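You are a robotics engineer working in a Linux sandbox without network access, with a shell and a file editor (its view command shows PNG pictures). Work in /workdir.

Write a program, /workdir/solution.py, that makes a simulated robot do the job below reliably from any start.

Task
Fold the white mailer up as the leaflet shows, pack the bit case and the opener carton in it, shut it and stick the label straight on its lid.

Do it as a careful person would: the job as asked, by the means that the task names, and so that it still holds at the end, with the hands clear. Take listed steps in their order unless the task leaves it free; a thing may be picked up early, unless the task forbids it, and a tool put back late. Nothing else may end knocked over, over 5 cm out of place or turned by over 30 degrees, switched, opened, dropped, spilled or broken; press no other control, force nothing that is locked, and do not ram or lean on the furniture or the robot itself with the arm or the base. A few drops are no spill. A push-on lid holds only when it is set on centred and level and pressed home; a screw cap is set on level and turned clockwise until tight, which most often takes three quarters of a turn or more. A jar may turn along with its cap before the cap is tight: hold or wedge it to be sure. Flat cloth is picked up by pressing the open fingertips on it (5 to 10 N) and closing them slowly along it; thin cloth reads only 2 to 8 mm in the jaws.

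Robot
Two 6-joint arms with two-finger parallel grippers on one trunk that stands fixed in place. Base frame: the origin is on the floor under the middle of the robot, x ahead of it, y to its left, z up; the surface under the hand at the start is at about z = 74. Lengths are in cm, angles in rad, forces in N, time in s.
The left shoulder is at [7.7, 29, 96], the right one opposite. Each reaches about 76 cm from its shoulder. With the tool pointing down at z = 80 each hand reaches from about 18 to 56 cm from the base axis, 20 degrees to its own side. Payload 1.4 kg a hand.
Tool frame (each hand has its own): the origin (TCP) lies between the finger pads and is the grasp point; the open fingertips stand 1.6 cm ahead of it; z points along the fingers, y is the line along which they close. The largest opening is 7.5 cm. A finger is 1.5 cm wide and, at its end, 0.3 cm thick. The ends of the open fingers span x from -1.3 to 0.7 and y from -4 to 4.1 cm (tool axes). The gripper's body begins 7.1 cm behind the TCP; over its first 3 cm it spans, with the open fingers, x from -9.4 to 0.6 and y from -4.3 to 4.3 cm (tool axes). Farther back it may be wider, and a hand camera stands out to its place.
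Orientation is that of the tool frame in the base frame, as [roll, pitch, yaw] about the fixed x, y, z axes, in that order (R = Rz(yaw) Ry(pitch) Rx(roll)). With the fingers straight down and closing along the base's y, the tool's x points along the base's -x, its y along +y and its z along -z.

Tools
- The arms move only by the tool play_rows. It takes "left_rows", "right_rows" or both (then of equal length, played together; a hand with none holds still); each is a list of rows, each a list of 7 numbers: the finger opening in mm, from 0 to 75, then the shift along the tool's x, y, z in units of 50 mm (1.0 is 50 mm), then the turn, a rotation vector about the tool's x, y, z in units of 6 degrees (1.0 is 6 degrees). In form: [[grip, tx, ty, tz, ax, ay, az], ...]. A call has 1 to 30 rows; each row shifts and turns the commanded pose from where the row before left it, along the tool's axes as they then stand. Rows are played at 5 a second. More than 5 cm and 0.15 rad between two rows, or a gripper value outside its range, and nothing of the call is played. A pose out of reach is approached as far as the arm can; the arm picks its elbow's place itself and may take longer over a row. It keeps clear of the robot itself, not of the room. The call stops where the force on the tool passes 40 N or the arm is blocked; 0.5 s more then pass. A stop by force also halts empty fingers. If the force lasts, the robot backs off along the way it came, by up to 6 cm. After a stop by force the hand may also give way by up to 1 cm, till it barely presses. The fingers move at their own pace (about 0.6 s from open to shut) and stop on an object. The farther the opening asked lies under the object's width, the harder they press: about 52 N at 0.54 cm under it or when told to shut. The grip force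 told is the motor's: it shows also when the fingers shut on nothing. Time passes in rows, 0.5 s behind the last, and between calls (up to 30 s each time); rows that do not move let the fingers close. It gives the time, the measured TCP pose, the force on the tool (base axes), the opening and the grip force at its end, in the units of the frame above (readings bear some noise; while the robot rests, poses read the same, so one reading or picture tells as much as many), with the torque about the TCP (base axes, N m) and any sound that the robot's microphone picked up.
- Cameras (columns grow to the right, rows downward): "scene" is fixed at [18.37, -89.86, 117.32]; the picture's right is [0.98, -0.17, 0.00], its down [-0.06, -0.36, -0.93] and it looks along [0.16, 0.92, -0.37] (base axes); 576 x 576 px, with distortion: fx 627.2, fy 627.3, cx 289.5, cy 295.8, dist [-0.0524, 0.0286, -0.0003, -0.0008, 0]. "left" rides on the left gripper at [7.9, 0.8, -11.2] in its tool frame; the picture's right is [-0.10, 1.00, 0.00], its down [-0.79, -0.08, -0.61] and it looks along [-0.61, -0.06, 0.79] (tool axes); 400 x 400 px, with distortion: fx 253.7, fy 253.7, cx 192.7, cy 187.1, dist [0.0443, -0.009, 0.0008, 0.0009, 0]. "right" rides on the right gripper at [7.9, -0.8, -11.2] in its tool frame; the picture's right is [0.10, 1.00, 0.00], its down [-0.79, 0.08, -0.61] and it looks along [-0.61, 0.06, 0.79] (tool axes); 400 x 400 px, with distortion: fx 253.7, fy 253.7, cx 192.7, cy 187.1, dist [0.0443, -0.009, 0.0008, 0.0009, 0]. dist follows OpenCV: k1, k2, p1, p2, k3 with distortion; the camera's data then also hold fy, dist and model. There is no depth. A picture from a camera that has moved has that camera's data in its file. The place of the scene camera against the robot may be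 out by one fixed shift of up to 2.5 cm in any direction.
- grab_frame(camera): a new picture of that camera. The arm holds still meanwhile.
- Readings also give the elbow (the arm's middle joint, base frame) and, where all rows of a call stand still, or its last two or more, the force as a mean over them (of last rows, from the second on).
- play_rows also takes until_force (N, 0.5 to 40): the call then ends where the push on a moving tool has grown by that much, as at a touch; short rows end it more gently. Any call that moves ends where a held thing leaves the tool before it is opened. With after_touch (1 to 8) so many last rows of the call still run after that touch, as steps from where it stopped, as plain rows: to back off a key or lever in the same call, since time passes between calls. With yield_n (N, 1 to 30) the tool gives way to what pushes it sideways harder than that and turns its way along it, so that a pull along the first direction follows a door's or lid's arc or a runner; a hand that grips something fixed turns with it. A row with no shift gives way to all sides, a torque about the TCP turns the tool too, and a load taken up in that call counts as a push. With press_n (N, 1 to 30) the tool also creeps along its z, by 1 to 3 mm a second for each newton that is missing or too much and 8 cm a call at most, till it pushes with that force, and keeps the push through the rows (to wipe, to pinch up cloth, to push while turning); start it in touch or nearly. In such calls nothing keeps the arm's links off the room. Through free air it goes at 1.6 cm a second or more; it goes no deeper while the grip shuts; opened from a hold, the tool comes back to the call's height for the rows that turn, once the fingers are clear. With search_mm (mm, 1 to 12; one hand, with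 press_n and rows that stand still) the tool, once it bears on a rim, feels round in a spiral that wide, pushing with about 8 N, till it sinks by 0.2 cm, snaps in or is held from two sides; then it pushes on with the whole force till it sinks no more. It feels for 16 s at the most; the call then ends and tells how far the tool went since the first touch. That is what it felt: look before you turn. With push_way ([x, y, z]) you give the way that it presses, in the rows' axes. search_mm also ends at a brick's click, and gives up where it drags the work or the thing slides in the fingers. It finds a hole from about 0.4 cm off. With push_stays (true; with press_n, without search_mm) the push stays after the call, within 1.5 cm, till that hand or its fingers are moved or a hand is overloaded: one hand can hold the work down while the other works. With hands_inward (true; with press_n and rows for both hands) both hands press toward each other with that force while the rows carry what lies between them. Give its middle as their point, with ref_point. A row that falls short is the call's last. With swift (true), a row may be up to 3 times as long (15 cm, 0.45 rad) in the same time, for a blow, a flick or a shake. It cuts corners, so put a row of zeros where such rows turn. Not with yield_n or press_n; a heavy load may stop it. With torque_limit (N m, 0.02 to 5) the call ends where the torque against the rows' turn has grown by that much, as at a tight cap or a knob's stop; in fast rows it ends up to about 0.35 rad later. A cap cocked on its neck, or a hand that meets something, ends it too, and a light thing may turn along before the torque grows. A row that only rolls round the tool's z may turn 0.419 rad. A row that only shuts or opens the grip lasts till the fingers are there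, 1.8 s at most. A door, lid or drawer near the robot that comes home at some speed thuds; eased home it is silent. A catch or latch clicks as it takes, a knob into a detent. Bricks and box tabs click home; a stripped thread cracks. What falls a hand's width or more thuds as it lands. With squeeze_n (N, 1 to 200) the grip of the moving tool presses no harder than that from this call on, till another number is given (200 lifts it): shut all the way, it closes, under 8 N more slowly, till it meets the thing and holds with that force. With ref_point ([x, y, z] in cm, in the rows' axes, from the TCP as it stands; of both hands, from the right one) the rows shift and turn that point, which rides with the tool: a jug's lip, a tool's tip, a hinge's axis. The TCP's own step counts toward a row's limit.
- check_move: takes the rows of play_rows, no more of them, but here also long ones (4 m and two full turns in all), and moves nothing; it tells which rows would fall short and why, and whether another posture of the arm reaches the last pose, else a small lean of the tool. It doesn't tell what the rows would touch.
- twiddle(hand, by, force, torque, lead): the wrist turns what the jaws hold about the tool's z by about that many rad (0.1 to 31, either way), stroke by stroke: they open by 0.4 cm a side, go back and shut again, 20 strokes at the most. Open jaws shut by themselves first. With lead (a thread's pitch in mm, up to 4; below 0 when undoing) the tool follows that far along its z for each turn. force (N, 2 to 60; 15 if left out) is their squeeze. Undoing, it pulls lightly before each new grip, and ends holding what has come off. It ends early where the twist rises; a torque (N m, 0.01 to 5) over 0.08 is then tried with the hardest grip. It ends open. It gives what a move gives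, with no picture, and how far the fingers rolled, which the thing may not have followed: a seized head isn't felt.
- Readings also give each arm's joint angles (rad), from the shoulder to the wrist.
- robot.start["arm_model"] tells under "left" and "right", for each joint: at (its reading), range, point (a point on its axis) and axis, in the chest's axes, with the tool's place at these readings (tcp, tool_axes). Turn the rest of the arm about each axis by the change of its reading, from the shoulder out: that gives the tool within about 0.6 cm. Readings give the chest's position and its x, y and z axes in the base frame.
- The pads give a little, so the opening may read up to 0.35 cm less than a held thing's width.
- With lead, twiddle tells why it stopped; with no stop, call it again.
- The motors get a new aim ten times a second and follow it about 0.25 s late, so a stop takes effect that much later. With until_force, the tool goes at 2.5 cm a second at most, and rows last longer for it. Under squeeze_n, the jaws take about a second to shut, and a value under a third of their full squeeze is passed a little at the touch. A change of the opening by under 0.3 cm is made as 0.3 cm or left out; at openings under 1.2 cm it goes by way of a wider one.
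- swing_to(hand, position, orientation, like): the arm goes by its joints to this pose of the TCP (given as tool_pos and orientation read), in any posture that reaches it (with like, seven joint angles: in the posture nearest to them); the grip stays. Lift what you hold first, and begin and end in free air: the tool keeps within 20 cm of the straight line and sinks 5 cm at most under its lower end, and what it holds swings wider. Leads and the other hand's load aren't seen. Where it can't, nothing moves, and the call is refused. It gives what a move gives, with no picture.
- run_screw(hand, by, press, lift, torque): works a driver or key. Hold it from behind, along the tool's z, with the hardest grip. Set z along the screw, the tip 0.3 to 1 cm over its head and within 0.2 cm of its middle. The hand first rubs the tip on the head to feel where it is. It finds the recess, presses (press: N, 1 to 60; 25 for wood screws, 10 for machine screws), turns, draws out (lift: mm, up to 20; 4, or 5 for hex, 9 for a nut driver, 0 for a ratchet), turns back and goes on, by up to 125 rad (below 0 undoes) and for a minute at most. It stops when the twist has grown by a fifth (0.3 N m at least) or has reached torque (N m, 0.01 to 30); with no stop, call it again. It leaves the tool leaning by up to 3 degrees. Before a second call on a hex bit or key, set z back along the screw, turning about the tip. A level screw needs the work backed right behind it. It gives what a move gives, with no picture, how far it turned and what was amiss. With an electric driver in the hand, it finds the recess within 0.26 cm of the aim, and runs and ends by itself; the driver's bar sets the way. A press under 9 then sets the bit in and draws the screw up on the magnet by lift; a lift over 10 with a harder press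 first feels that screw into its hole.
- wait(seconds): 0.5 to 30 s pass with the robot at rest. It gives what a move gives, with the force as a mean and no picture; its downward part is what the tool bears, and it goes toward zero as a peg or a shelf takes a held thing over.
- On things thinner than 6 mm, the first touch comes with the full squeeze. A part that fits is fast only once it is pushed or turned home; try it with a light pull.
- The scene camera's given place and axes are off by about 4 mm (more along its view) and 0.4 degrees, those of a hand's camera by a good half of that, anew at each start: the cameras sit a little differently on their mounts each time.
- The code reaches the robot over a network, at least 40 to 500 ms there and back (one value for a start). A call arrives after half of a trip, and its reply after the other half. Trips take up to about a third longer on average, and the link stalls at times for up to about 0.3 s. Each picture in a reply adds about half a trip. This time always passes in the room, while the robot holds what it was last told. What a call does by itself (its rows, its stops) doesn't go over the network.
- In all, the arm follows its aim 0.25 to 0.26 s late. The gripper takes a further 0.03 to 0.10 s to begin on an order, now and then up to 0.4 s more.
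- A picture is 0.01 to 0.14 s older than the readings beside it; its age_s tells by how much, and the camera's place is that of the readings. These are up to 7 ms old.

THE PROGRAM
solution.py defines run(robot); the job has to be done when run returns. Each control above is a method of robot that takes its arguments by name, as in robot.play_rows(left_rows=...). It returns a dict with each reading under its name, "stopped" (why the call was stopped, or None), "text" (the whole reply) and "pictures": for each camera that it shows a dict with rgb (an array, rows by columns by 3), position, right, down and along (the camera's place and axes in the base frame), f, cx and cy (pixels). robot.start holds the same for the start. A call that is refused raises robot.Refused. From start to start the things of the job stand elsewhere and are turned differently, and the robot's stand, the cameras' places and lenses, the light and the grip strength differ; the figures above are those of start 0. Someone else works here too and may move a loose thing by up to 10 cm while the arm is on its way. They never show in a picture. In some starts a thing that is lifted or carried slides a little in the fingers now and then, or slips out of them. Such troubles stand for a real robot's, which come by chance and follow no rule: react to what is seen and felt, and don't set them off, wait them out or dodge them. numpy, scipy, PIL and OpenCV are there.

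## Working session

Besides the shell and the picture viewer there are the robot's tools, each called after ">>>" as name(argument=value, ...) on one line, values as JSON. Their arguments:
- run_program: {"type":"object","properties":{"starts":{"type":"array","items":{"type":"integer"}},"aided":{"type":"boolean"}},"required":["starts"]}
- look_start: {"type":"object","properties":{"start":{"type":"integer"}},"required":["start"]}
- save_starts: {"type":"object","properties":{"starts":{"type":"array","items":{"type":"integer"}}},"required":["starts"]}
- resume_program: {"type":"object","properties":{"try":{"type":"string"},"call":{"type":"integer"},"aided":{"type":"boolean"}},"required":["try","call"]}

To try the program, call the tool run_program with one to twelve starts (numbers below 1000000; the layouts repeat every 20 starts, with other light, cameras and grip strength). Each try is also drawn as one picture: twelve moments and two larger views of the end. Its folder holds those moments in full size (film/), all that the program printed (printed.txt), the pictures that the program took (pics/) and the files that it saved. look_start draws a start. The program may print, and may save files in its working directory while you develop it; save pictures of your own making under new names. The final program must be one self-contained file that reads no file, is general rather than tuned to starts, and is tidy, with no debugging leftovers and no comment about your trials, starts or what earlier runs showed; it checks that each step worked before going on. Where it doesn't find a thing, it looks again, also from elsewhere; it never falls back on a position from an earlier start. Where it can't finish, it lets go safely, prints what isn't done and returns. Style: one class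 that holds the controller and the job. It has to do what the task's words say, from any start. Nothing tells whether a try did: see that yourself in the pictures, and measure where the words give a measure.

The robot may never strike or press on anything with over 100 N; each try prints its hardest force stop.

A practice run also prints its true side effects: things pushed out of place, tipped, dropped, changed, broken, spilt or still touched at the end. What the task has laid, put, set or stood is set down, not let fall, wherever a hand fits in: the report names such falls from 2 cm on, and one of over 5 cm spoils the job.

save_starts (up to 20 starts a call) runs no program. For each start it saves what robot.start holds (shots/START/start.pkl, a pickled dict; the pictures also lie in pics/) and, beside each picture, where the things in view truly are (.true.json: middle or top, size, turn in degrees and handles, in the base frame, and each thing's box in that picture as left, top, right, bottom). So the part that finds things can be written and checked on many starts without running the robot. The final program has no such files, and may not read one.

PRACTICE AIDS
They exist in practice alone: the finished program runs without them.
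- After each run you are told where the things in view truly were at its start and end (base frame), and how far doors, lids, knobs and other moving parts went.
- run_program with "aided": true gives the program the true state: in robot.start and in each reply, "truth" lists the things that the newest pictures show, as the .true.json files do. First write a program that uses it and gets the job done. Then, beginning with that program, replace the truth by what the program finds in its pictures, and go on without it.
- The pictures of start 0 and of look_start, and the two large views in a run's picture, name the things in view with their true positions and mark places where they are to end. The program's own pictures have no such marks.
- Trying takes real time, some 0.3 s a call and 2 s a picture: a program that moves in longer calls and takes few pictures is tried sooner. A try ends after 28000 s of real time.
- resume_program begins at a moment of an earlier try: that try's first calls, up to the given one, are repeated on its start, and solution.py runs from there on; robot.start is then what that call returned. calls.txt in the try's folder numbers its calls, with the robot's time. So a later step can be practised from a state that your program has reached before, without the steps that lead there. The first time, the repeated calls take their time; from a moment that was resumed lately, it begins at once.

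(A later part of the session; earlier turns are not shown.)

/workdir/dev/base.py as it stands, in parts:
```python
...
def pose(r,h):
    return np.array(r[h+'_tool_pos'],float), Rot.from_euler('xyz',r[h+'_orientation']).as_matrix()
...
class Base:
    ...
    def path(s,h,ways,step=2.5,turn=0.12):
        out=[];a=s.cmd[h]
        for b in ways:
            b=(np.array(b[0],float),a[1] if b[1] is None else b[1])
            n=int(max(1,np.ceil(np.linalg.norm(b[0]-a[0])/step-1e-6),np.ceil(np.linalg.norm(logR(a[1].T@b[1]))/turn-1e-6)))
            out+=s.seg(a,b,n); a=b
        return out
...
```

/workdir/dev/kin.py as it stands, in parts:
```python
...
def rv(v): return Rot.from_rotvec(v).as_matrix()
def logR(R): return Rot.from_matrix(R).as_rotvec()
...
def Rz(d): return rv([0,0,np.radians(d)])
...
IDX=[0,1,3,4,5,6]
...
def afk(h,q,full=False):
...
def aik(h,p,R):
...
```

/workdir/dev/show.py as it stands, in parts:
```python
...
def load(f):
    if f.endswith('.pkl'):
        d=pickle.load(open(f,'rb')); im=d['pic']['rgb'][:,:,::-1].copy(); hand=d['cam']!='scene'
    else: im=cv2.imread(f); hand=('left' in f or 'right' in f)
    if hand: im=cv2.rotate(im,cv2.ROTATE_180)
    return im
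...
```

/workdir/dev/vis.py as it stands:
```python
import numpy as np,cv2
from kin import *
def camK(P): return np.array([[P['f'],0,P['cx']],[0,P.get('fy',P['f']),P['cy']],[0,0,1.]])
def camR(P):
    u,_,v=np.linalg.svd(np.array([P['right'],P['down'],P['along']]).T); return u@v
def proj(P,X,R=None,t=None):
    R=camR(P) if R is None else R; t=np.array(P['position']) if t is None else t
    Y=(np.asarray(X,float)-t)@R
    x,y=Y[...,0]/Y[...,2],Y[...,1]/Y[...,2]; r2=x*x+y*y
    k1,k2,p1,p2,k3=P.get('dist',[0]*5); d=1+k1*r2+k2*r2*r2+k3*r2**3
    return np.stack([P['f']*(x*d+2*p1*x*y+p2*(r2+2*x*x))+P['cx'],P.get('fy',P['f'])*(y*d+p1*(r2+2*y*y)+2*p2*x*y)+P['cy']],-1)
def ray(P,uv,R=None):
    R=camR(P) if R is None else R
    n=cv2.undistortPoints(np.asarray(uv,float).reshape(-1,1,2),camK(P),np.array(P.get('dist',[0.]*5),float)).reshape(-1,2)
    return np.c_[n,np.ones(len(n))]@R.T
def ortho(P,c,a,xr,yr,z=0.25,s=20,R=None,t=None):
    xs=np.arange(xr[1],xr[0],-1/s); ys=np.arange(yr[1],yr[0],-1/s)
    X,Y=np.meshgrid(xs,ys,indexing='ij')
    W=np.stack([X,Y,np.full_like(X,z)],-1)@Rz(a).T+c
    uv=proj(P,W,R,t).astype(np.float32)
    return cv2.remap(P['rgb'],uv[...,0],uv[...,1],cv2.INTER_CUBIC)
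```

>>> run_program(starts=[0,3,11], aided=true)

```text
start 0: the program ran to its end; ended at 191 s after 110 calls; force stops 0; side effects: none; picture: runs/004_start0/film.png
truly, at the start (base frame, cm): white mailer middle [29.2, -3.4, 74.1], turned -81.0 degrees; bit case middle [27.1, 31.7, 74.9], turned 56.0 degrees; white mailer inside top [29.6, -3.3, 74.3], turned -81.0 degrees; opener carton middle [38.4, 27.7, 74.9], turned 87.0 degrees; label middle [36.3, -43.3, 81.5], turned -115.0 degrees; white mailer left wall top middle [26.8, 12.4, 74.1], turned to 0.0 degrees (shut 90.0, open 0.0); white mailer left inner wall middle [26.3, 15.8, 74.1], turned to 0.0 degrees (shut 90.0, open 0.0); white mailer right outer wall middle [31.0, -15.8, 74.1], turned to -0.0 degrees (shut 90.0, open 0.0); white mailer left outer wall middle [27.3, 9.0, 74.1], turned to -0.0 degrees (shut 90.0, open 0.0); white mailer left back ear middle [35.8, 9.1, 74.1], turned to 0.0 degrees (shut 90.0, open 0.0); white mailer right back ear middle [39.2, -13.4, 74.1], turned to 0.0 degrees (shut 90.0, open 0.0); white mailer right wall top middle [31.6, -19.2, 74.1], turned to 0.0 degrees (shut 90.0, open 0.0); white mailer back wall middle [37.6, -2.1, 74.1], turned to -0.0 degrees (shut 90.0, open 0.0); white mailer right front ear middle [22.6, -15.9, 74.1], turned to -0.0 degrees (shut 90.0, open 0.0); white mailer right inner wall middle [32.1, -22.6, 74.1], turned to 0.0 degrees (shut 90.0, open 0.0); white mailer front wall middle [20.8, -4.7, 74.1], turned to 0.0 degrees (shut 90.0, open 0.0)
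truly, at the end (base frame, cm): white mailer middle [29.2, -3.4, 74.1], turned -81.0 degrees; bit case middle [27.1, 31.7, 74.9], turned 56.0 degrees; white mailer inside top [29.6, -3.3, 74.3], turned -81.0 degrees; label middle [36.3, -43.3, 81.5], turned -115.0 degrees; label feeder middle [40.2, -45.1, 77.7], turned -115.0 degrees; white mailer right inner wall middle [32.1, -22.6, 74.1], turned to 0.0 degrees (shut 90.0, open 0.0); white mailer right wall top middle [31.6, -19.2, 74.1], turned to 0.0 degrees (shut 90.0, open 0.0); white mailer right front ear middle [22.6, -15.9, 74.1], turned to -0.0 degrees (shut 90.0, open 0.0); white mailer right outer wall middle [31.0, -15.8, 74.1], turned to -0.0 degrees (shut 90.0, open 0.0); white mailer left inner wall middle [26.3, 15.8, 74.1], turned to 0.0 degrees (shut 90.0, open 0.0); white mailer left wall top middle [26.8, 12.4, 74.1], turned to 0.0 degrees (shut 90.0, open 0.0); white mailer right back ear middle [39.2, -13.4, 74.1], turned to 0.0 degrees (shut 90.0, open 0.0); white mailer left outer wall middle [27.3, 9.0, 74.1], turned to -0.0 degrees (shut 90.0, open 0.0); white mailer left back ear middle [35.8, 9.1, 74.1], turned to 0.0 degrees (shut 90.0, open 0.0); white mailer left front ear middle [19.2, 6.6, 74.1], turned to -0.0 degrees (shut 90.0, open 0.0); white mailer right lid wing middle [47.5, -11.3, 74.1], turned to 0.0 degrees (shut 90.0, open 0.0)
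truly, parts that move: white mailer left wall top turns from 90 (shut) to 0 (open) degrees: 0 at the start, 0 to 0 on the way, 0 at the end; white mailer left inner wall turns from 90 (shut) to 0 (open) degrees: 0 at the start, 0 to 0 on the way, 0 at the end; white mailer right outer wall turns from 90 (shut) to 0 (open) degrees: -0 at the start, -0 to -0 on the way, -0 at the end; white mailer left outer wall turns from 90 (shut) to 0 (open) degrees: -0 at the start, -0 to -0 on the way, -0 at the end; white mailer left back ear turns from 90 (shut) to 0 (open) degrees: 0 at the start, 0 to 0 on the way, 0 at the end; white mailer right back ear turns from 90 (shut) to 0 (open) degrees: 0 at the start, 0 to 0 on the way, 0 at the end; white mailer right wall top turns from 90 (shut) to 0 (open) degrees: 0 at the start, 0 to 0 on the way, 0 at the end; white mailer back wall turns from 90 (shut) to 0 (open) degrees: -0 at the start, -0 to -0 on the way, -0 at the end
.6] open 7.5  
[110.4] right cmd [ 37.78 -10.82  84.52] err [-0.02  0.07  0.12] rot [ 0.9  0.1 -0.1] F [0.9, 0.2, 0.2] open 7.5  
[116.2] right cmd [ 32.95 -11.83  95.31] err [-0.01  0.01 -0.02] rot [0.9 0.1 0.7] F [3.5, 0.0, 0.6] open 7.5  
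[120.9] right cmd [44.13 -7.14 86.61] err [0.11 0.3  0.19] rot [ 1.1 -0.2  0.1] F [0.0, -0.9, 0.3] open 7.5  
[125.8] right cmd [ 39.98 -11.18  93.03] err [ 0.07  0.11 -0.09] rot [0.6 0.  0.8] F [2.4, 0.8, 0.3] open 7.5  
[128.3] right cmd [27.06 -6.31 85.47] err [ 0.04  0.01 -0.05] rot [ 0.2  0.2 -0.1] F [0.2, -0.9, 0.0] open 7.5  
[133.4] right cmd [34.1  -9.88 84.57] err [-0.12  0.19 -0.06] rot [ 0.7  0.1 -0.1] F [3.6, 1.5, -0.4] open 7.5  
[139.4] right cmd [37.14  0.79 83.44] err [-0.2   0.11 -0.02] rot [ 0.3 -0.2  0.5] F [5.0, 3.4, -0.9] open 7.5  
[142.5] right cmd [ 41.68 -12.77  84.14] err [ 0.04  0.23 -0.08] rot [ 0.4 -0.4  0. ] F [-6.9, -0.3, 0.3] open 7.5  
[146.2] right cmd [30.96 -3.89 84.76] err [-0.22  0.19 -0.06] rot [ 0.7  0.4 -0.1] F [2.9, 3.7, -0.5] open 7.5  
[148.7] right cmd [32.78 -4.92 85.4 ] err [-0.06  0.16  0.05] rot [0.5 0.3 0.6] F [1.9, 3.4, -0.5] open 7.5  
[152.3] right cmd [36.04 -3.77 89.18] err [0.14 0.11 0.22] rot [ 0.8 -0.8  1. ] F [-6.3, -3.7, -0.6] open 7.5  
[154.9] right cmd [ 37.29 -10.89  87.8 ] err [-0.09  0.18 -0.01] rot [0.9 0.3 0.8] F [3.8, 2.4, -1.2] open 7.5  
[158.6] right cmd [29.61  1.62 92.96] err [-0.11  0.22  0.28] rot [ 1.6  0.  -0. ] F [-2.4, -4.2, -1.9] open 7.5  
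[161.5] right cmd [40.22 -8.25 93.67] err [-0.14 -0.02  0.08] rot [ 0.6 -0.2 -0.2] F [4.3, 2.8, 1.3] open 7.5  
[166.0] right cmd [32.48 -3.98 84.96] err [0.04 0.29 0.21] rot [ 1.5 -0.1  0.4] F [-2.2, -5.6, -0.2] open 7.5  
[168.3] right cmd [ 39.01 -11.16  90.29] err [0.05 0.11 0.14] rot [ 1.  -0.4  0.1] F [-4.6, -2.0, -0.6] open 7.5  
[172.9] right cmd [28.59  3.94 84.37] err [-0.11  0.28  0.4 ] rot [ 1.   0.3 -0.2] F [-0.7, 0.0, 2.0] open 7.5  
[177.6] right cmd [ 29.27 -10.81  87.83] err [0.04 0.08 0.1 ] rot [ 0.3 -0.2  0.5] F [0.3, 0.9, 0.3] open 7.5  
[180.6] right cmd [32.14 -1.69 94.81] err [-0.01  0.04  0.28] rot [ 1.2  0.1 -0. ] F [-4.9, -3.5, -0.8] open 7.5  
[183.9] right cmd [ 34.19 -12.94  82.56] err [0.09 0.02 0.08] rot [ 0.6 -0.3  0.4] F [1.4, 0.4, 1.2] open 7.5  
[187.4] right cmd [ 38.35 -10.05  90.  ] err [0.14 0.14 0.24] rot [ 1.3 -0.1 -0.4] F [-5.6, -3.4, -1.4] open 7.5  
[190.9] right cmd [ 26. -42.  95.] err [ 0.16 -0.02 -0.45] rot [ 0.8 -0.  -0.2] F [-2.6, 1.2, -2.1] open 7.5

start 3: the program ran to its end; ended at 195 s after 110 calls; force stops 0; side effects: none; picture: runs/004_start3/film.png
truly, at the start (base frame, cm): white mailer middle [36.9, -8.0, 74.1], turned -98.0 degrees; bit case middle [37.9, 34.3, 74.9], turned -5.0 degrees; white mailer inside top [37.3, -8.1, 74.3], turned -98.0 degrees; opener carton middle [52.6, 39.3, 74.9], turned 30.0 degrees; label middle [49.9, -32.7, 81.5], turned -69.0 degrees; white mailer left inner wall middle [39.5, 11.2, 74.1], turned to 0.0 degrees (shut 90.0, open 0.0); white mailer left wall top middle [39.0, 7.8, 74.1], turned to 0.0 degrees (shut 90.0, open 0.0); white mailer left outer wall middle [38.5, 4.4, 74.1], turned to -0.0 degrees (shut 90.0, open 0.0); white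 mailer front wall middle [28.5, -6.9, 74.1], turned to 0.0 degrees (shut 90.0, open 0.0); white mailer left front ear middle [30.1, 4.4, 74.1], turned to -0.0 degrees (shut 90.0, open 0.0); white mailer right front ear middle [27.1, -18.2, 74.1], turned to -0.0 degrees (shut 90.0, open 0.0); white mailer left back ear middle [46.7, 2.2, 74.1], turned to 0.0 degrees (shut 90.0, open 0.0); white mailer right outer wall middle [35.3, -20.4, 74.1], turned to -0.0 degrees (shut 90.0, open 0.0); white mailer right wall top middle [34.8, -23.9, 74.1], turned to 0.0 degrees (shut 90.0, open 0.0); white mailer back wall middle [45.4, -9.1, 74.1], turned to -0.0 degrees (shut 90.0, open 0.0); white mailer right inner wall middle [34.4, -27.3, 74.1], turned to 0.0 degrees (shut 90.0, open 0.0)
truly, at the end (base frame, cm): white mailer middle [36.9, -8.0, 74.1], turned -98.0 degrees; bit case middle [37.9, 34.3, 74.9], turned -5.0 degrees; white mailer inside top [37.3, -8.1, 74.3], turned -98.0 degrees; opener carton middle [52.6, 39.3, 74.9], turned 30.0 degrees; label middle [49.9, -32.7, 81.5], turned -69.0 degrees; white mailer right inner wall middle [34.4, -27.3, 74.1], turned to 0.0 degrees (shut 90.0, open 0.0); white mailer right wall top middle [34.8, -23.9, 74.1], turned to 0.0 degrees (shut 90.0, open 0.0); white mailer right outer wall middle [35.3, -20.4, 74.1], turned to -0.0 degrees (shut 90.0, open 0.0); white mailer right front ear middle [27.1, -18.2, 74.1], turned to -0.0 degrees (shut 90.0, open 0.0); white mailer right back ear middle [43.7, -20.4, 74.1], turned to 0.0 degrees (shut 90.0, open 0.0); label feeder middle [53.9, -31.1, 77.7], turned -69.0 degrees; white mailer right lid wing middle [52.3, -20.7, 74.1], turned to 0.0 degrees (shut 90.0, open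 0.0); white mailer left inner wall middle [39.5, 11.2, 74.1], turned to 0.0 degrees (shut 90.0, open 0.0); white mailer front wall middle [28.5, -6.9, 74.1], turned to 0.0 degrees (shut 90.0, open 0.0); white mailer left wall top middle [39.0, 7.8, 74.1], turned to 0.0 degrees (shut 90.0, open 0.0); white mailer back wall middle [45.4, -9.1, 74.1], turned to -0.0 degrees (shut 90.0, open 0.0)
truly, parts that move: white mailer left inner wall turns from 90 (shut) to 0 (open) degrees: 0 at the start, 0 to 0 on the way, 0 at the end; white mailer left wall top turns from 90 (shut) to 0 (open) degrees: 0 at the start, 0 to 0 on the way, 0 at the end; white mailer left outer wall turns from 90 (shut) to 0 (open) degrees: -0 at the start, -0 to -0 on the way, -0 at the end; white mailer front wall turns from 90 (shut) to 0 (open) degrees: 0 at the start, 0 to 0 on the way, 0 at the end; white mailer left front ear turns from 90 (shut) to 0 (open) degrees: -0 at the start, -0 to -0 on the way, -0 at the end; white mailer right front ear turns from 90 (shut) to 0 (open) degrees: -0 at the start, -0 to -0 on the way, -0 at the end; white mailer left back ear turns from 90 (shut) to 0 (open) degrees: 0 at the start, 0 to 0 on the way, 0 at the end; white mailer right outer wall turns from 90 (shut) to 0 (open) degrees: -0 at the start, -0 to -0 on the way, -0 at the end
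79 -5.68 94.62] err [ 0.01  0.08 -0.18] rot [-0.8 -0.1  0.6] F [4.7, 1.8, 0.7] open 7.51  
[117.5] right cmd [36.38 -7.61 85.8 ] err [ 0.13 -0.05 -0.14] rot [-0.4 -0.3 -0.1] F [4.0, 1.4, -0.4] open 7.51  
[120.4] right cmd [ 39.61 -15.68  91.24] err [ 0.12  0.11 -0.07] rot [-0.1 -0.4  0.5] F [3.4, 0.7, -0.2] open 7.51  
[125.0] right cmd [ 42.94 -17.6   84.52] err [0.05 0.11 0.05] rot [ 0.1 -0.2  0.1] F [-0.2, 0.0, 1.0] open 7.51  
[130.7] right cmd [ 38.03 -17.16  95.31] err [0.14 0.06 0.12] rot [ 0.2 -0.5  0.8] F [3.6, -1.5, -0.2] open 7.51  
[135.4] right cmd [ 50.09 -15.95  86.61] err [0.04 0.21 0.08] rot [ 0.3 -0.4  0.1] F [-6.4, -1.6, -0.9] open 7.51  
[140.3] right cmd [ 44.94 -18.6   93.03] err [ 0.06  0.14 -0.  ] rot [-0.   0.   0.6] F [4.3, -0.6, 0.0] open 7.51  
[142.9] right cmd [ 34.   -10.16  85.47] err [ 0.17 -0.08  0.09] rot [-0.1 -0.1 -0.1] F [-0.4, 0.1, 2.2] open 7.51  
[148.1] right cmd [ 39.69 -15.63  84.57] err [0.19 0.28 0.04] rot [ 0.2  0.  -0.1] F [3.1, 1.9, -0.2] open 7.51  
[154.0] right cmd [45.72 -6.32 83.44] err [ 0.04  0.02 -0.09] rot [-0.2 -0.1  0.7] F [4.2, 2.5, -0.5] open 7.51  
[157.2] right cmd [ 46.09 -20.61  84.14] err [0.17 0.13 0.07] rot [-0.2 -0.4 -0.2] F [-7.6, 1.2, 0.1] open 7.51  
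[160.9] right cmd [38.44 -8.98 84.76] err [-0.13  0.06 -0.11] rot [ 0.1 -0.  -0.2] F [-2.5, -2.5, -0.4] open 7.51  
[163.4] right cmd [ 39.88 -10.5   85.4 ] err [-0.01  0.25  0.01] rot [0.  0.2 0.7] F [2.7, 2.8, -1.0] open 7.51  
[166.9] right cmd [ 43.34 -10.35  89.18] err [0.   0.08 0.14] rot [-0.  -0.8  0.9] F [-4.1, -0.9, -0.1] open 7.51  
[169.2] right cmd [ 42.45 -17.52  87.8 ] err [0.06 0.33 0.07] rot [ 0.4 -0.2  0.6] F [4.6, 1.0, -0.3] open 7.51  
[172.0] right cmd [34.01  1.01 95.33] err [-0.11  0.19  0.07] rot [ 0.4 -0.3  0.5] F [-3.3, -4.3, -1.5] open 7.51  
[177.1] right cmd [ 46.02 -15.86  93.67] err [0.22 0.1  0.27] rot [ 0.3 -0.6 -0.1] F [-1.8, 0.0, -0.3] open 7.51  
[181.6] right cmd [39.87 -9.51 84.96] err [0.15 0.11 0.32] rot [ 0.5 -0.5  0.8] F [-4.7, -4.0, 0.1] open 7.51  
[183.8] right cmd [ 44.01 -18.29  90.29] err [-0.07  0.08  0.02] rot [-0.1 -0.3 -0.1] F [3.6, 0.7, 0.7] open 7.51  
[188.3] right cmd [38.46 -0.8  84.37] err [ 0.03  0.11 -0.01] rot [ 0.3  0.3 -0.1] F [2.0, 4.5, -0.2] open 7.51  
[191.4] right cmd [ 43.71 -17.04  90.  ] err [0.22 0.06 0.16] rot [-0.1 -0.8  0.3] F [0.6, 0.4, 0.6] open 7.51  
[194.7] right cmd [ 26. -42.  95.] err [ 0.41 -0.18 -0.34] rot [-0.  -0.3 -0.2] F [3.3, -1.3, 0.8] open 7.51

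start 11: the program ran to its end; ended at 189 s after 110 calls; force stops 0; side effects: none; picture: runs/004_start11/film.png
truly, at the start (base frame, cm): white mailer middle [37.8, 2.7, 74.1], turned -87.0 degrees; bit case middle [37.4, 34.9, 74.9], turned -164.0 degrees; white mailer inside top [38.2, 2.7, 74.3], turned -87.0 degrees; opener carton middle [54.1, 35.6, 74.9], turned -175.0 degrees; label middle [50.2, -30.5, 81.5], turned -74.0 degrees; white mailer left inner wall middle [36.9, 22.1, 74.1], turned to 0.0 degrees (shut 90.0, open 0.0); white mailer left wall top middle [37.0, 18.6, 74.1], turned to 0.0 degrees (shut 90.0, open 0.0); white mailer left outer wall middle [37.2, 15.1, 74.1], turned to -0.0 degrees (shut 90.0, open 0.0); white mailer left front ear middle [28.8, 13.6, 74.1], turned to -0.0 degrees (shut 90.0, open 0.0); white mailer left back ear middle [45.6, 14.4, 74.1], turned to 0.0 degrees (shut 90.0, open 0.0); white mailer left lid wing middle [54.2, 14.0, 74.1], turned to 0.0 degrees (shut 90.0, open 0.0); white mailer front wall middle [29.3, 2.3, 74.1], turned to 0.0 degrees (shut 90.0, open 0.0); white mailer back wall middle [46.3, 3.1, 74.1], turned to -0.0 degrees (shut 90.0, open 0.0); label feeder middle [54.3, -29.3, 77.7], turned -74.0 degrees; white mailer right inner wall middle [38.7, -16.7, 74.1], turned to 0.0 degrees (shut 90.0, open 0.0); white mailer lid middle [54.7, 3.5, 74.1], turned to -0.0 degrees (shut 90.0, open 0.0)
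truly, at the end (base frame, cm): white mailer middle [37.8, 2.7, 74.1], turned -87.0 degrees; bit case middle [37.4, 34.9, 74.9], turned -164.0 degrees; white mailer inside top [38.2, 2.7, 74.3], turned -87.0 degrees; opener carton middle [54.1, 35.6, 74.9], turned -175.0 degrees; label middle [50.2, -30.5, 81.5], turned -74.0 degrees; white mailer left inner wall middle [36.9, 22.1, 74.1], turned to 0.0 degrees (shut 90.0, open 0.0); white mailer left wall top middle [37.0, 18.6, 74.1], turned to 0.0 degrees (shut 90.0, open 0.0); white mailer left front ear middle [28.8, 13.6, 74.1], turned to -0.0 degrees (shut 90.0, open 0.0); white mailer right inner wall middle [38.7, -16.7, 74.1], turned to 0.0 degrees (shut 90.0, open 0.0); white mailer left outer wall middle [37.2, 15.1, 74.1], turned to -0.0 degrees (shut 90.0, open 0.0); label feeder middle [54.3, -29.3, 77.7], turned -74.0 degrees; white mailer right wall top middle [38.5, -13.3, 74.1], turned to 0.0 degrees (shut 90.0, open 0.0); white mailer right front ear middle [29.9, -9.1, 74.1], turned to -0.0 degrees (shut 90.0, open 0.0); white mailer left back ear middle [45.6, 14.4, 74.1], turned to 0.0 degrees (shut 90.0, open 0.0); white mailer right outer wall middle [38.4, -9.8, 74.1], turned to -0.0 degrees (shut 90.0, open 0.0)
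truly, parts that move: white mailer left inner wall turns from 90 (shut) to 0 (open) degrees: 0 at the start, 0 to 0 on the way, 0 at the end; white mailer left wall top turns from 90 (shut) to 0 (open) degrees: 0 at the start, 0 to 0 on the way, 0 at the end; white mailer left outer wall turns from 90 (shut) to 0 (open) degrees: -0 at the start, -0 to -0 on the way, -0 at the end; white mailer left front ear turns from 90 (shut) to 0 (open) degrees: -0 at the start, -0 to -0 on the way, -0 at the end; white mailer left back ear turns from 90 (shut) to 0 (open) degrees: 0 at the start, 0 to 0 on the way, 0 at the end; white mailer left lid wing turns from 90 (shut) to 0 (open) degrees: 0 at the start, 0 to 0 on the way, 0 at the end; white mailer front wall turns from 90 (shut) to 0 (open) degrees: 0 at the start, 0 to 0 on the way, 0 at the end; white mailer back wall turns from 90 (shut) to 0 (open) degrees: -0 at the start, -0 to -0 on the way, -0 at the end
 92.77] err [ 0.19  0.06 -0.37] rot [ 0.2  0.4 -0.4] F [-4.7, -6.8, -0.9] open 7.5  
[116.5] right cmd [37.22  2.99 85.8 ] err [ 0.02 -0.22 -0.6 ] rot [-1.1  0.4  0. ] F [0.1, -0.6, 0.1] open 7.5  
[119.5] right cmd [41.92 -4.32 91.24] err [-0.   -0.12 -0.53] rot [-0.3  0.5  0.1] F [5.1, 3.0, 0.8] open 7.5  
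[124.2] right cmd [45.56 -5.57 84.52] err [ 0.18 -0.17 -0.4 ] rot [-0.5  0.4 -0.5] F [-3.0, -2.5, 0.7] open 7.5  
[130.0] right cmd [40.65 -6.08 95.31] err [ 0.05 -0.19 -0.55] rot [-0.4  0.5  0.3] F [4.7, 1.2, 0.7] open 7.5  
[132.2] right cmd [35.37  0.03 85.47] err [ 0.13 -0.44 -0.41] rot [-0.6  0.3 -0.5] F [-3.5, -2.4, 0.8] open 7.5  
[137.5] right cmd [41.99 -4.26 84.57] err [-0.04 -0.26 -0.65] rot [-0.3  0.6 -0.3] F [5.0, 2.9, -0.9] open 7.5  
[140.1] right cmd [41.2   0.82 85.4 ] err [ 0.06 -0.21 -0.34] rot [-0.4  0.4  0.2] F [-3.8, -4.5, 0.2] open 7.5  
[144.6] right cmd [45.06 -5.59 87.8 ] err [ 0.22 -0.24 -0.6 ] rot [-0.7  0.2  0.4] F [4.0, 1.6, -0.2] open 7.5  
[146.2] right cmd [46.75 -6.05 90.29] err [ 0.33 -0.14 -0.34] rot [-0.3 -0.2 -0.1] F [-3.5, -1.0, 0.4] open 7.5  
[150.9] right cmd [37.96 10.07 84.37] err [ 0.12 -0.22 -0.66] rot [-0.5  0.9 -0.2] F [0.6, 0.4, -0.4] open 7.5  
[155.8] right cmd [37.1  -4.68 87.83] err [ 0.14 -0.21 -0.46] rot [-0.7  0.4  0. ] F [-2.7, -0.8, -0.9] open 7.5  
[157.7] right cmd [41.76 -7.31 82.56] err [ 0.06 -0.44 -0.35] rot [-0.9  0.2  0.1] F [-3.3, -1.3, 1.5] open 7.5  
[163.8] right cmd [37.14 -9.79 93.46] err [ 0.1  -0.04 -0.5 ] rot [-0.2  0.8 -0.3] F [0.4, 0.5, -1.0] open 7.5  
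[167.8] right cmd [40.47 -0.83 81.6 ] err [ 0.14 -0.21 -0.38] rot [-0.1 -0.1  0.2] F [-4.4, -3.4, 0.0] open 7.5  
[172.1] right cmd [34.03  1.5  81.52] err [-0.01 -0.25 -0.57] rot [-0.4  0.7 -0.7] F [2.1, 6.8, -0.7] open 7.5  
[175.1] right cmd [38.66 -2.22 85.08] err [-0.08 -0.21 -0.56] rot [-0.5  0.   0.1] F [6.8, 4.5, -0.2] open 7.5  
[177.2] right cmd [41.02 -2.5  85.56] err [ 0.09 -0.03 -0.47] rot [0.2 0.5 0.1] F [-6.8, -5.5, -0.6] open 7.5  
[181.0] right cmd [35.53 -2.72 92.51] err [ 0.17 -0.23 -0.56] rot [-0.6  0.3  0. ] F [3.8, 2.0, 0.3] open 7.5  
[184.3] right cmd [46.21 -4.87 90.  ] err [-0.21  0.36 -0.17] rot [ 3.7 -0.6 -6.7] F [-5.5, -3.0, -1.8] open 7.5  ['right hand out of reach, approached as far as the arm can: row 11 (row 11: joint 4 at its end (1 is at the shoulder); short by 1.2 cm and 0.122 rad)']
[188.6] right cmd [ 26. -42.  95.] err [-0.18 -0.29  0.74] rot [-0.6  1.1 -0.1] F [0.7, 0.1, -0.5] open 7.5
```

```bash
cd /workdir; cat > dev/flat.py <<'EOF'
import numpy as np,cv2
from vis import *
from scipy.optimize import least_squares
from scipy.ndimage import map_coordinates
TH=0.26
OUT=[(-11.6,0),(-11.6,9.0),(-11.45,9.05),(-11.35,11.3),(-9.95,13.75),(-6.1,13.75),(-5.75,13.4),(-5.55,13.4),(-5.55,15.5),(-5.2,15.6),(-4.85,22.25),
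(4.85,22.25),(5.2,15.6),(5.55,15.5),(5.55,13.4),(5.75,13.4),(6.1,13.75),(9.95,13.75),(11.4,11.4),(11.55,9.0),(12.05,9.0),(12.35,9.9),(13.1,11.0),(14.4,12.2),(16.5,13.5),(19.6,13.5),(21.55,8.25),(22.2,8.25),(22.2,7.75),(25.6,7.75),(26.7,7.45),(27.55,6.6),(27.85,5.5),(27.85,0)]
POLY=np.array(OUT+[(x,-y) for x,y in OUT[::-1]])
def samples(poly,step=0.5,minl=1.0):
    P=[];N=[];I=[]
    for i,(a,b) in enumerate(zip(poly[:-1],poly[1:])):
        L=np.linalg.norm(b-a)
        if L<minl: continue
        t=(b-a)/L;n=np.array([-t[1],t[0]]);k=max(1,int((L-0.3)/step))
        for u in (np.arange(k)+.5)/k:
            p=a+t*(0.15+(L-0.3)*u)
            if p[0]<-11 and abs(p[1])<1.4: continue
            P.append(p);N.append(n);I.append(i)
    return np.array(P),np.array(N),np.array(I)
def classes(rgb):
    f=cv2.GaussianBlur(rgb.astype(np.float32),(0,0),0.8)+2
    ch=np.log(f[...,2]/f[...,0]); v=f.mean(2)
    lit=v>45
    w=np.percentile(ch[lit],12)
    wood=(ch<w+0.22)&lit
    w=np.median(ch[wood]); vw=np.median(v[wood])
    wood=(np.abs(ch-w)<0.2)&(v>0.4*vw)
    card=(ch>w+0.3)&(v>0.85*vw)
    return ch,v,wood,card,w,vw
def coarse(P,c,a,span=7,turn=10):
    ch,v,wood,card,w,vw=classes(P['rgb'])
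    Q=dict(P,rgb=card.astype(np.float32)-wood)
    s=3
    o=ortho(Q,c,a,(-16-span,32+span),(-27-span,27+span),s=s)
    best=None
    for d in np.arange(-turn,turn+.1,2):
        T=np.zeros((48*s,54*s),np.uint8); p=POLY@Rz(d)[:2,:2].T
        cv2.fillPoly(T,[np.round(np.c_[27-p[:,1],32-p[:,0]]*s*8).astype(np.int32)],1,shift=3)
        T=T.astype(np.float32)*2-cv2.dilate(T,np.ones((4*s+1,4*s+1),np.uint8))
        m=cv2.matchTemplate(o,T,cv2.TM_CCORR); i,j=np.unravel_index(m.argmax(),m.shape)
        if best is None or m[i,j]>best[0]: best=(m[i,j],span-i/s,span-j/s,d)
    return c+Rz(a)@[best[1],best[2],0],a+best[3]
def edges(P,cl,W,Wn,R,t,rg):
    ch,v,wood,card,w,vw=cl
    img=P['rgb'][...,1].astype(np.float32)*0.5+P['rgb'][...,2]*0.5
    Wt=np.cross(Wn,[0,0,1.])
    uv=proj(P,W,R,t); tt=proj(P,W+0.05*Wt,R,t)-uv; tt/=np.linalg.norm(tt,axis=1)[:,None]; n=tt[:,::-1]*[1,-1]; n*=np.sign(((proj(P,W+0.05*Wn,R,t)-uv)*n).sum(1))[:,None]
    d=np.arange(-rg-4,rg+4.01,0.25); S=uv[:,None]+d[None,:,None]*n[:,None]
    g=lambda im,o=0: map_coordinates(im.astype(np.float32),[S[...,1]+o*tt[:,1:],S[...,0]+o*tt[:,:1]],order=1,cval=np.nan)
    val=(g(img,-1)+g(img)+g(img,1))/3
    gr=val[:,12:-20]-val[:,20:-12]
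    good=(g(card)[:,:-32]>0.5)&(g(ch)[:,32:]<w+0.3)&(g(v)[:,32:]>0.3*vw)
    gr=np.nan_to_num(np.where(good,gr,0))
    k=gr.argmax(1); ok=(gr.max(1)>12)&(k>0)&(k<gr.shape[1]-1)&(((W-t)@R)[:,2]>3)&np.isfinite(val).all(1)
    k=np.clip(k,1,gr.shape[1]-2); r=np.arange(len(k))
    den=gr[r,k-1]-2*gr[r,k]+gr[r,k+1]
    off=d[16:-16][k]+0.25*np.clip(0.5*(gr[r,k-1]-gr[r,k+1])/np.minimum(den,-1e-3),-.5,.5)
    return uv+off[:,None]*n,n,ok
def fit(P,c,a,ranges=(12,8,4,3,2,2),poly=POLY):
    pts,nrm,I=samples(poly)
    c1,a1=coarse(P,c,a)
    R=Rz(a-a1)@camR(P); t=c+Rz(a-a1)@(np.array(P['position'])-c1)
    cl=classes(P['rgb'])
    W=np.c_[pts,np.full(len(pts),TH)]@Rz(a).T+c; Wn=np.c_[nrm,np.zeros(len(pts))]@Rz(a).T
    for rg in ranges:
        e,n,ok=edges(P,cl,W,Wn,R,t,rg)
        def res(x): return ((proj(P,W[ok],rv(x[3:])@R,t+x[:3])-e[ok])*n[ok]).sum(1)
        s=least_squares(lambda x:np.r_[res(x),x[:3]*0.1,x[3:]*2],np.zeros(6),loss='cauchy',f_scale=max(0.4,rg/4))
        R=rv(s.x[3:])@R;t=t+s.x[:3]
    return dict(R=R,t=t,ok=ok,r=res(np.zeros(6)),e=e,n=n,pts=pts,nrm=nrm,I=I)
EOF
cat > dev/cal1.py <<'EOF'
import sys; sys.path.insert(0,'/workdir/dev')
from flat import *
import pickle,glob
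np.set_printoptions(suppress=True,precision=2,linewidth=200)
FR={0:([29.2,-3.4,74],8.6),3:([36.9,-8.0,74],-7.7),11:([37.8,2.7,74],2.8)}
D=[]
for s,(c,a) in FR.items():
    c=np.array(c)
    for f in sorted(glob.glob(f'/workdir/runs/004_start{s}/p*t.pkl')):
        d=pickle.load(open(f,'rb')); P=d['pic']
        o=fit(P,c,a); o.update(s=s,h=d['cam'],r0=d['r'],P={k:v for k,v in P.items() if k!='rgb'},c=c,a=a,f=f,cmd=d['cmd'])
        D.append(o)
        if s==0 and len(D)%3==0: print(s,d['cam'],o['t']-P['position'],np.degrees(logR(o['R']@camR(P).T)),o['ok'].sum(),np.median(np.abs(o['r'])).round(2))
pickle.dump(D,open('/workdir/tmp/cal.pkl','wb'))
print(np.percentile([np.median(np.abs(o['r'])) for o in D],[10,50,90,100]),np.percentile([o['ok'].sum() for o in D],[0,10,50,90]))
EOF
time python3 dev/cal1.py
```

```text
0 left [ 0.44 -0.04 -0.81] [2.62 0.28 1.64] 98 0.17
0 left [ 0.49  0.5  -0.77] [ 2.16  0.92 -0.22] 79 0.2
0 left [ 0.14  0.19 -0.64] [3.32 0.21 1.28] 63 0.11
0 left [ 0.12 -0.23 -0.2 ] [2.67 0.47 1.83] 119 0.22
0 left [-0.06 -0.39 -1.12] [ 3.76 -1.09  0.39] 132 0.22
0 left [ 0.08 -0.66 -0.75] [ 4.21 -0.3   0.96] 107 0.27
0 left [ 0.12 -0.12  0.26] [3.37 0.99 0.83] 144 0.24
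0 left [0.51 0.31 0.3 ] [ 3.6   0.11 -0.12] 101 0.16
0 right [ 1.17 -0.46  0.26] [-1.03  2.21  2.08] 149 0.2
0 right [-0.14 -1.03 -0.49] [-2.13  0.96  2.3 ] 107 0.17
0 right [ 1.18 -0.72  0.54] [-2.1   2.65  2.04] 132 0.19
0 right [ 0.49  0.09 -0.22] [-1.79  2.98  1.4 ] 98 0.16
0 right [ 0.27 -0.05 -0.12] [-2.33  1.49  1.9 ] 60 0.17
0 right [ 0.93 -1.18  0.42] [-3.53  2.07  2.47] 103 0.15
0 right [ 0.96 -1.32  0.56] [-2.43  1.82  2.49] 159 0.24
0 right [ 0.55 -0.22  0.63] [-1.25  2.74  1.63] 107 0.17
0 right [ 0.69 -1.61  0.22] [-1.4   1.63  2.29] 150 0.27
[nan nan nan nan] [  0.   61.5 101.  135.5]
numpy/_core/fromnumeric.py:3860: RuntimeWarning: Mean of empty slice.
  return _methods._mean(a, axis=axis, dtype=dtype,
numpy/_core/_methods.py:144: RuntimeWarning: invalid value encountered in scalar divide
  ret = ret.dtype.type(ret / rcount)

real	0m10.252s
user	0m10.065s
sys	0m0.372s
```

```bash
cd /workdir; cat > dev/cal2.py <<'EOF'
import sys; sys.path.insert(0,'/workdir/dev')
from flat import *
from base import pose,IDX
import pickle,glob,collections
np.set_printoptions(suppress=True,precision=2,linewidth=200)
D=pickle.load(open('/workdir/tmp/cal.pkl','rb'))
print([(o['f'][-22:],int(o['ok'].sum())) for o in D if o['ok'].sum()<45 or np.median(np.abs(o['r']))>0.35])
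D=[o for o in D if o['ok'].sum()>=45 and np.median(np.abs(o['r']))<0.35]
# outline residuals
acc=collections.defaultdict(list)
n=len(OUT)
for o in D:
    d=ray(o['P'],o['e'][o['ok']],o['R']); X=o['t']+d*((74+TH-o['t'][2])/d[:,2:]); X=((X-o['c'])@Rz(o['a']))[:,:2]
    dv=((X-o['pts'][o['ok']])*o['nrm'][o['ok']]).sum(1)
    cam=((o['t']-o['c'])@Rz(o['a']))[:2]
    for p,nn,i,e in zip(o['pts'][o['ok']],o['nrm'][o['ok']],o['I'][o['ok']],dv):
        j=i if i<n else 2*n-2-i
        A,B=POLY[j],POLY[j+1]; u=np.linalg.norm(np.array([p[0],abs(p[1])])-A)/np.linalg.norm(B-A)
        acc[j].append((u,e,(cam-p)@nn>0))
for j in sorted(acc):
    v=np.array(acc[j]); m=lambda k: round(float(np.median(v[k,1])),2) if k.sum()>5 else None
    print(POLY[j],POLY[j+1],len(v),'first',m(v[:,0]<.4),'last',m(v[:,0]>.6),'facing',m(v[:,2]>0),'away',m(v[:,2]==0))
EOF
python3 dev/cal2.py
```

```text
[('4_start0/p30_right.pkl', 0), ('4_start0/p39_right.pkl', 0), ('04_start3/p05_left.pkl', 0), ('04_start3/p06_left.pkl', 0), ('04_start3/p17_left.pkl', 0), ('04_start3/p24_left.pkl', 0), ('04_start3/p25_left.pkl', 0), ('4_start3/p30_right.pkl', 0), ('4_start3/p31_right.pkl', 0), ('4_start3/p41_right.pkl', 48), ('4_start3/p42_right.pkl', 0), ('4_start3/p45_right.pkl', 0), ('_start11/p41_right.pkl', 0), ('_start11/p50_right.pkl', 0)]
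[-11.6   0. ] [-11.6   9. ] 554 first 0.01 last 0.01 facing 0.01 away 0.01
[-11.45   9.05] [-11.35  11.3 ] 90 first -0.05 last -0.07 facing -0.07 away -0.06
[-11.35  11.3 ] [-9.95 13.75] 148 first -0.07 last -0.07 facing None away -0.07
[-9.95 13.75] [-6.1  13.75] 373 first -0.0 last 0.0 facing 0.01 away 0.0
[-5.55 13.4 ] [-5.55 15.5 ] 193 first -0.01 last 0.0 facing -0.0 away -0.01
[-5.2 15.6] [-4.85 22.25] 552 first -0.03 last 0.0 facing -0.02 away -0.02
[-4.85 22.25] [ 4.85 22.25] 1096 first 0.01 last 0.03 facing None away 0.0
[ 4.85 22.25] [ 5.2 15.6] 1336 first -0.01 last -0.02 facing -0.0 away -0.01
[ 5.55 15.5 ] [ 5.55 13.4 ] 466 first 0.03 last 0.03 facing 0.04 away 0.03
[ 6.1  13.75] [ 9.95 13.75] 1044 first 0.06 last 0.08 facing 0.05 away 0.07
[ 9.95 13.75] [11.4 11.4] 721 first 0.01 last -0.03 facing 0.02 away -0.01
[11.4 11.4] [11.55  9.  ] 816 first -0.04 last -0.04 facing -0.03 away -0.04
[12.35  9.9 ] [13.1 11. ] 389 first -0.1 last -0.11 facing -0.11 away -0.1
[13.1 11. ] [14.4 12.2] 369 first -0.09 last -0.06 facing -0.09 away -0.08
[14.4 12.2] [16.5 13.5] 684 first -0.02 last 0.04 facing 0.0 away 0.01
[16.5 13.5] [19.6 13.5] 817 first 0.01 last 0.02 facing -0.01 away 0.01
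[19.6 13.5] [21.55  8.25] 1703 first 0.01 last -0.04 facing None away -0.01
[22.2   7.75] [25.6   7.75] 1064 first -0.04 last -0.03 facing -0.05 away -0.03
[25.6   7.75] [26.7   7.45] 178 first None last None facing 0.01 away 0.02
[26.7   7.45] [27.55  6.6 ] 177 first None last None facing None away 0.07
[27.55  6.6 ] [27.85  5.5 ] 185 first None last None facing None away 0.05
[27.85  5.5 ] [27.85  0.  ] 1936 first 0.0 last -0.0 facing None away -0.0
```

```bash
cd /workdir; cat > dev/cal3.py <<'EOF'
import sys; sys.path.insert(0,'/workdir/dev')
from flat import *
from base import pose,IDX
import pickle,glob,collections
np.set_printoptions(suppress=True,precision=2,linewidth=220)
D=pickle.load(open('/workdir/tmp/cal.pkl','rb'))
D=[o for o in D if o['ok'].sum()>=50 and np.median(np.abs(o['r']))<0.35]
def grav(h,q):
    p,R,P,A=afk(h,q,True)
    ms=[(1.4,(P[1]+P[2])/2,1),(1.0,(P[2]+P[3])/2,2),(0.45,(P[3]+P[4])/2,3),(0.4,P[4]+R@[0,0,2],4),(0.6,P[4]+R@[0.5,0,9],5)]
    return np.array([sum(np.cross(c-P[j],[0,0,-9.81*m])@A[j] for m,c,k in ms if k>=j)/100 for j in range(6)])
for o in D:
    h=o['h']; p,R=pose(o['r0'],h); o['q']=aik(h,p,R)[0]; o['mR']=R.T@camR(o['P']); o['mt']=R.T@(np.array(o['P']['position'])-p); o['g']=grav(h,o['q'])
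    _,_,P,A=afk(h,o['q'],True); J=np.vstack([np.cross(A,p-P).T/100,A.T]); o['fr']=J.T@np.r_[o['r0'][h+'_contact_force'],o['r0'][h+'_torque']]
    o['W']=np.c_[o['pts'],np.full(len(o['pts']),TH)][o['ok']]@Rz(o['a']).T+o['c']
    # true tool pose by the picture alone, and implied joint errors
    Rt=o['R']@o['mR'].T; pt=o['t']-Rt@o['mt']; o['pt']=pt;o['Rt']=Rt; o['dq']=aik(h,pt,Rt)[0]-o['q']; o['dp']=pt-p
if __name__=='__main__':
  for s in (0,3,11):
    for h in ('left','right'):
        S=[o for o in D if o['s']==s and o['h']==h]
        print(s,h,len(S),'dp mean',np.mean([o['dp'] for o in S],0),'sd',np.std([o['dp'] for o in S],0),'dq',np.degrees(np.mean([o['dq'] for o in S],0)),'sd',np.degrees(np.std([o['dq'] for o in S],0)))
        for name,mask in (('off',[1,0,0,0]),('off+grav',[1,1,0,0]),('+back',[1,1,1,0]),('+fr',[1,1,1,1])):
            def model(x,o):
                q=o['q']+x[:6]+mask[1]*x[12:18]*o['g']+mask[2]*x[18:24]*np.tanh(o['g']/0.03)+mask[3]*x[24:30]*np.tanh(o['fr']/[.3,.3,.3,.03,.03,.03])
                p,R=afk(h,q); return p,R
            def res(x):
                r=[]
                for o in S:
                    p,R=model(x,o); Rc=R@rv(x[9:12])@o['mR']; t=p+R@(o['mt']+x[6:9])
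                    r.append(((proj(o['P'],o['W'],Rc,t)-o['e'][o['ok']])*o['n'][o['ok']]).sum(1))
                return np.r_[np.concatenate(r),x[:6]*20,x[6:9]*10,x[9:12]*500,x[12:]*20]
            sol=least_squares(res,np.zeros(30),loss='soft_l1'); x=sol.x
            E=[]
            for o in S:
                p,R=model(x,o); Rt=o['R']@(rv(x[9:12])@o['mR']).T; pt=o['t']-Rt@(o['mt']+x[6:9]); E.append(np.r_[pt-p,np.degrees(logR(Rt@R.T))])
            print('   ',name,'px',np.median(np.abs(sol.fun[:-30])).round(2),'sd',np.std(E,0),'off',np.degrees(x[:6]),'mount',x[6:9],np.degrees(x[9:12]))
            if mask[1]: print('          grav',np.degrees(x[12:18]),'back',np.degrees(x[18:24]),'fr',np.degrees(x[24:30]))
EOF
python3 dev/cal3.py
```

```text
0 left 26 dp mean [ 0.34  0.73 -0.62] sd [0.22 0.3  0.24] dq [-0.03  1.12 -0.63  1.14  2.62  0.33] sd [0.54 0.58 0.98 0.84 0.55 0.85]
    off px 0.93 sd [0.16 0.29 0.17 0.41 0.42 0.35] off [-0.23  0.69  0.09  0.7   2.22  0.36] mount [ 0.02 -0.07  0.07] [-0.24 -0.26  0.01]
    off+grav px 0.78 sd [0.15 0.28 0.15 0.45 0.34 0.31] off [-0.1   0.62 -0.3   1.54  2.38  0.53] mount [ 0.07 -0.01  0.26] [-0.14 -0.23  0.  ]
          grav [  0.     0.02  -0.12   0.93   0.21 -14.95] back [0. 0. 0. 0. 0. 0.] fr [0. 0. 0. 0. 0. 0.]
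    +back px 0.77 sd [0.15 0.28 0.15 0.45 0.35 0.32] off [-0.09  0.28 -0.23  1.74  2.36  0.58] mount [ 0.09 -0.02  0.32] [-0.2  -0.29  0.01]
          grav [-0.    0.03 -0.13  0.8   0.03  0.19] back [-0.    0.28 -0.23  0.12  0.07 -0.54] fr [0. 0. 0. 0. 0. 0.]
    +fr px 0.75 sd [0.15 0.28 0.16 0.45 0.39 0.33] off [-0.06  0.16 -0.17  1.66  2.47  0.58] mount [ 0.07 -0.05  0.31] [-0.18 -0.18  0.01]
          grav [-0.    0.04 -0.12  0.99 -0.26  0.15] back [-0.    0.16 -0.17  0.05  0.12 -0.65] fr [ 0.03  0.08  0.02 -0.14 -0.06  0.04]
0 right 24 dp mean [ 0.2  -0.89 -0.01] sd [0.37 0.52 0.35] dq [-0.86  1.99 -3.14  4.45  0.4  -2.94] sd [0.75 0.96 1.89 1.3  0.52 1.06]
    off px 1.56 sd [0.22 0.46 0.23 0.52 0.73 0.46] off [-1.68  1.07 -0.8   2.53 -0.55 -3.83] mount [-0.09  0.   -0.17] [0.09 0.26 0.03]
    off+grav px 0.95 sd [0.14 0.38 0.19 0.49 0.41 0.39] off [-1.11  3.26 -3.62  4.12  0.33 -3.27] mount [ 0.16 -0.18 -0.12] [-0.54  0.03  0.04]
          grav [-0.   -0.12  0.1   0.92 -1.04 -3.85] back [0. 0. 0. 0. 0. 0.] fr [0. 0. 0. 0. 0. 0.]
    +back px 0.89 sd [0.15 0.38 0.19 0.49 0.41 0.38] off [-1.13  1.78 -1.73  4.06  0.29 -3.29] mount [ 0.16 -0.15 -0.18] [-0.47  0.05  0.03]
          grav [ 0.   -0.14  0.07  0.37 -0.42 -0.09] back [ 0.    1.78 -1.73  0.13 -0.12 -0.46] fr [0. 0. 0. 0. 0. 0.]
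    +fr px 0.81 sd [0.14 0.36 0.21 0.54 0.4  0.35] off [-1.1   1.46 -1.73  4.44  0.27 -3.26] mount [ 0.15 -0.17 -0.  ] [-0.51  0.1   0.03]
          grav [ 0.   -0.09  0.    0.92  0.37 -0.08] back [-0.    1.46 -1.73  0.04 -0.19 -0.59] fr [ 0.07  0.21 -0.48  0.35  0.07 -0.07]
3 left 21 dp mean [ 0.37 -0.29 -0.64] sd [0.18 0.25 0.28] dq [ 0.9   1.08 -0.5  -1.23  2.75 -1.39] sd [0.38 0.72 1.47 1.04 0.54 0.76]
    off px 0.66 sd [0.14 0.23 0.15 0.44 0.26 0.48] off [ 0.68  0.41  0.26 -1.17  2.11 -1.53] mount [ 0.   -0.09  0.4 ] [-0.18 -0.75  0.  ]
    off+grav px 0.61 sd [0.15 0.24 0.15 0.41 0.26 0.5 ] off [ 0.66 -1.1   1.86 -1.09  2.02 -1.6 ] mount [-0.05 -0.1   0.81] [-0.24 -0.69  0.01]
          grav [  0.     0.08  -0.28   0.82   0.86 -12.28] back [0. 0. 0. 0. 0. 0.] fr [0. 0. 0. 0. 0. 0.]
    +back px 0.61 sd [0.15 0.24 0.15 0.41 0.25 0.51] off [ 0.68 -0.58  0.93 -1.11  2.05 -1.6 ] mount [-0.06 -0.1   0.82] [-0.22 -0.65  0.01]
          grav [-0.    0.08 -0.28  0.76  1.    0.32] back [-0.   -0.58  0.93  0.07 -0.02 -0.47] fr [0. 0. 0. 0. 0. 0.]
    +fr px 0.59 sd [0.16 0.24 0.13 0.43 0.27 0.5 ] off [ 0.68 -0.63  1.04 -1.12  2.02 -1.56] mount [-0.05 -0.1   0.85] [-0.25 -0.67  0.01]
          grav [ 0.    0.09 -0.33  0.87  0.97  0.26] back [ 0.   -0.63  1.04  0.09  0.   -0.47] fr [ 0.01  0.11 -0.17  0.12  0.06 -0.09]
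3 right 21 dp mean [ 0.2  -0.51 -0.51] sd [0.39 0.64 0.37] dq [ 0.25  3.25 -3.98  4.07  2.23 -1.14] sd [0.99 1.02 2.12 1.59 0.43 1.34]
    off px 1.92 sd [0.24 0.44 0.21 0.6  0.68 0.45] off [-0.45 -0.6  -0.07  2.44  1.73 -1.97] mount [0.04 0.21 1.16] [ 0.67  0.14 -0.05]
    off+grav px 0.96 sd [0.21 0.34 0.22 0.48 0.53 0.4 ] off [-0.31  4.23 -3.6   5.29  1.88 -1.84] mount [ 0.4  -0.04  1.03] [ 0.21 -0.25 -0.  ]
          grav [-0.   -0.21 -0.23  1.63 -0.83  0.46] back [0. 0. 0. 0. 0. 0.] fr [0. 0. 0. 0. 0. 0.]
    +back px 0.88 sd [0.2  0.33 0.21 0.5  0.51 0.42] off [-0.36  2.2  -1.87  5.02  1.87 -1.89] mount [ 0.42 -0.06  0.94] [ 0.2  -0.28 -0.  ]
          grav [ 0.   -0.22 -0.16  1.16  0.49  0.29] back [ 0.    2.2  -1.87  0.09 -0.38  0.16] fr [0. 0. 0. 0. 0. 0.]
    +fr px 0.87 sd [0.21 0.33 0.21 0.51 0.53 0.4 ] off [-0.42  2.11 -1.96  5.2   1.84 -1.96] mount [ 0.44 -0.    1.02] [ 0.24 -0.27 -0.02]
          grav [ 0.   -0.21 -0.14  0.81  0.86  0.22] back [-0.    2.11 -1.96  0.18 -0.41 -0.03] fr [ 0.01 -0.05  0.07 -0.17  0.02  0.11]
11 left 26 dp mean [ 0.36 -0.19 -0.27] sd [0.18 0.3  0.27] dq [ 0.64  0.26  0.3  -1.69  1.67 -0.83] sd [0.45 0.39 0.69 0.65 0.49 0.74]
    off px 0.54 sd [0.1  0.23 0.12 0.33 0.24 0.37] off [ 0.42 -0.58  1.39 -1.95  1.03 -1.11] mount [-0.21 -0.02  0.38] [-0.14 -0.57  0.01]
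    off+grav px 0.49 sd [0.11 0.27 0.12 0.34 0.23 0.39] off [ 0.44 -1.98  1.61 -1.69  1.   -1.12] mount [-0.28 -0.02  0.78] [-0.18 -0.43  0.01]
          grav [ 0.    0.07 -0.    0.62  0.99 -8.38] back [0. 0. 0. 0. 0. 0.] fr [0. 0. 0. 0. 0. 0.]
    +back px 0.5 sd [0.11 0.27 0.12 0.34 0.21 0.39] off [ 0.45 -0.98  0.82 -1.66  1.02 -1.11] mount [-0.28 -0.02  0.77] [-0.17 -0.42  0.01]
          grav [-0.    0.07 -0.02  0.51  0.8   0.17] back [-0.   -0.98  0.82  0.07  0.03 -0.3 ] fr [0. 0. 0. 0. 0. 0.]
    +fr px 0.45 sd [0.11 0.25 0.11 0.35 0.21 0.39] off [ 0.46 -0.68  0.45 -1.44  1.08 -1.1 ] mount [-0.18  0.01  0.63] [-0.09 -0.55 -0.  ]
          grav [-0.    0.05  0.04  0.36  0.13  0.23] back [ 0.   -0.68  0.45  0.08  0.13 -0.56] fr [ 0.11  0.1  -0.05 -0.   -0.1  -0.12]
11 right 24 dp mean [ 0.26 -0.24 -0.61] sd [0.14 0.24 0.2 ] dq [-0.51  2.14 -2.27  1.63 -0.63 -2.54] sd [0.38 0.83 1.81 1.12 0.34 0.59]
    off px 0.86 sd [0.1  0.31 0.15 0.36 0.39 0.43] off [-0.83  0.68  0.06  0.44 -1.09 -2.79] mount [-0.44  0.27  0.12] [ 0.32  0.37 -0.04]
    off+grav px 0.7 sd [0.09 0.24 0.15 0.27 0.31 0.38] off [-0.69  0.84 -1.56  0.89 -0.89 -2.67] mount [-0.29  0.17  0.32] [ 0.18  0.15 -0.04]
          grav [ 0.   -0.    0.19  0.65  0.1  -4.98] back [0. 0. 0. 0. 0. 0.] fr [0. 0. 0. 0. 0. 0.]
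    +back px 0.62 sd [0.09 0.22 0.15 0.3  0.31 0.37] off [-0.66  0.53 -0.92  1.19 -0.85 -2.65] mount [-0.25  0.13  0.36] [ 0.09  0.08 -0.03]
          grav [-0.   -0.01  0.16  0.4   0.05 -0.23] back [ 0.    0.53 -0.92  0.24 -0.01 -0.18] fr [0. 0. 0. 0. 0. 0.]
    +fr px 0.55 sd [0.09 0.22 0.16 0.32 0.35 0.37] off [-0.67  0.46 -0.85  1.37 -0.82 -2.66] mount [-0.25  0.11  0.41] [ 0.04  0.07 -0.02]
          grav [ 0.    0.02  0.08  0.75  0.06 -0.08] back [ 0.    0.46 -0.85  0.2  -0.02 -0.08] fr [-0.06  0.08 -0.12  0.05  0.15 -0.09]
```

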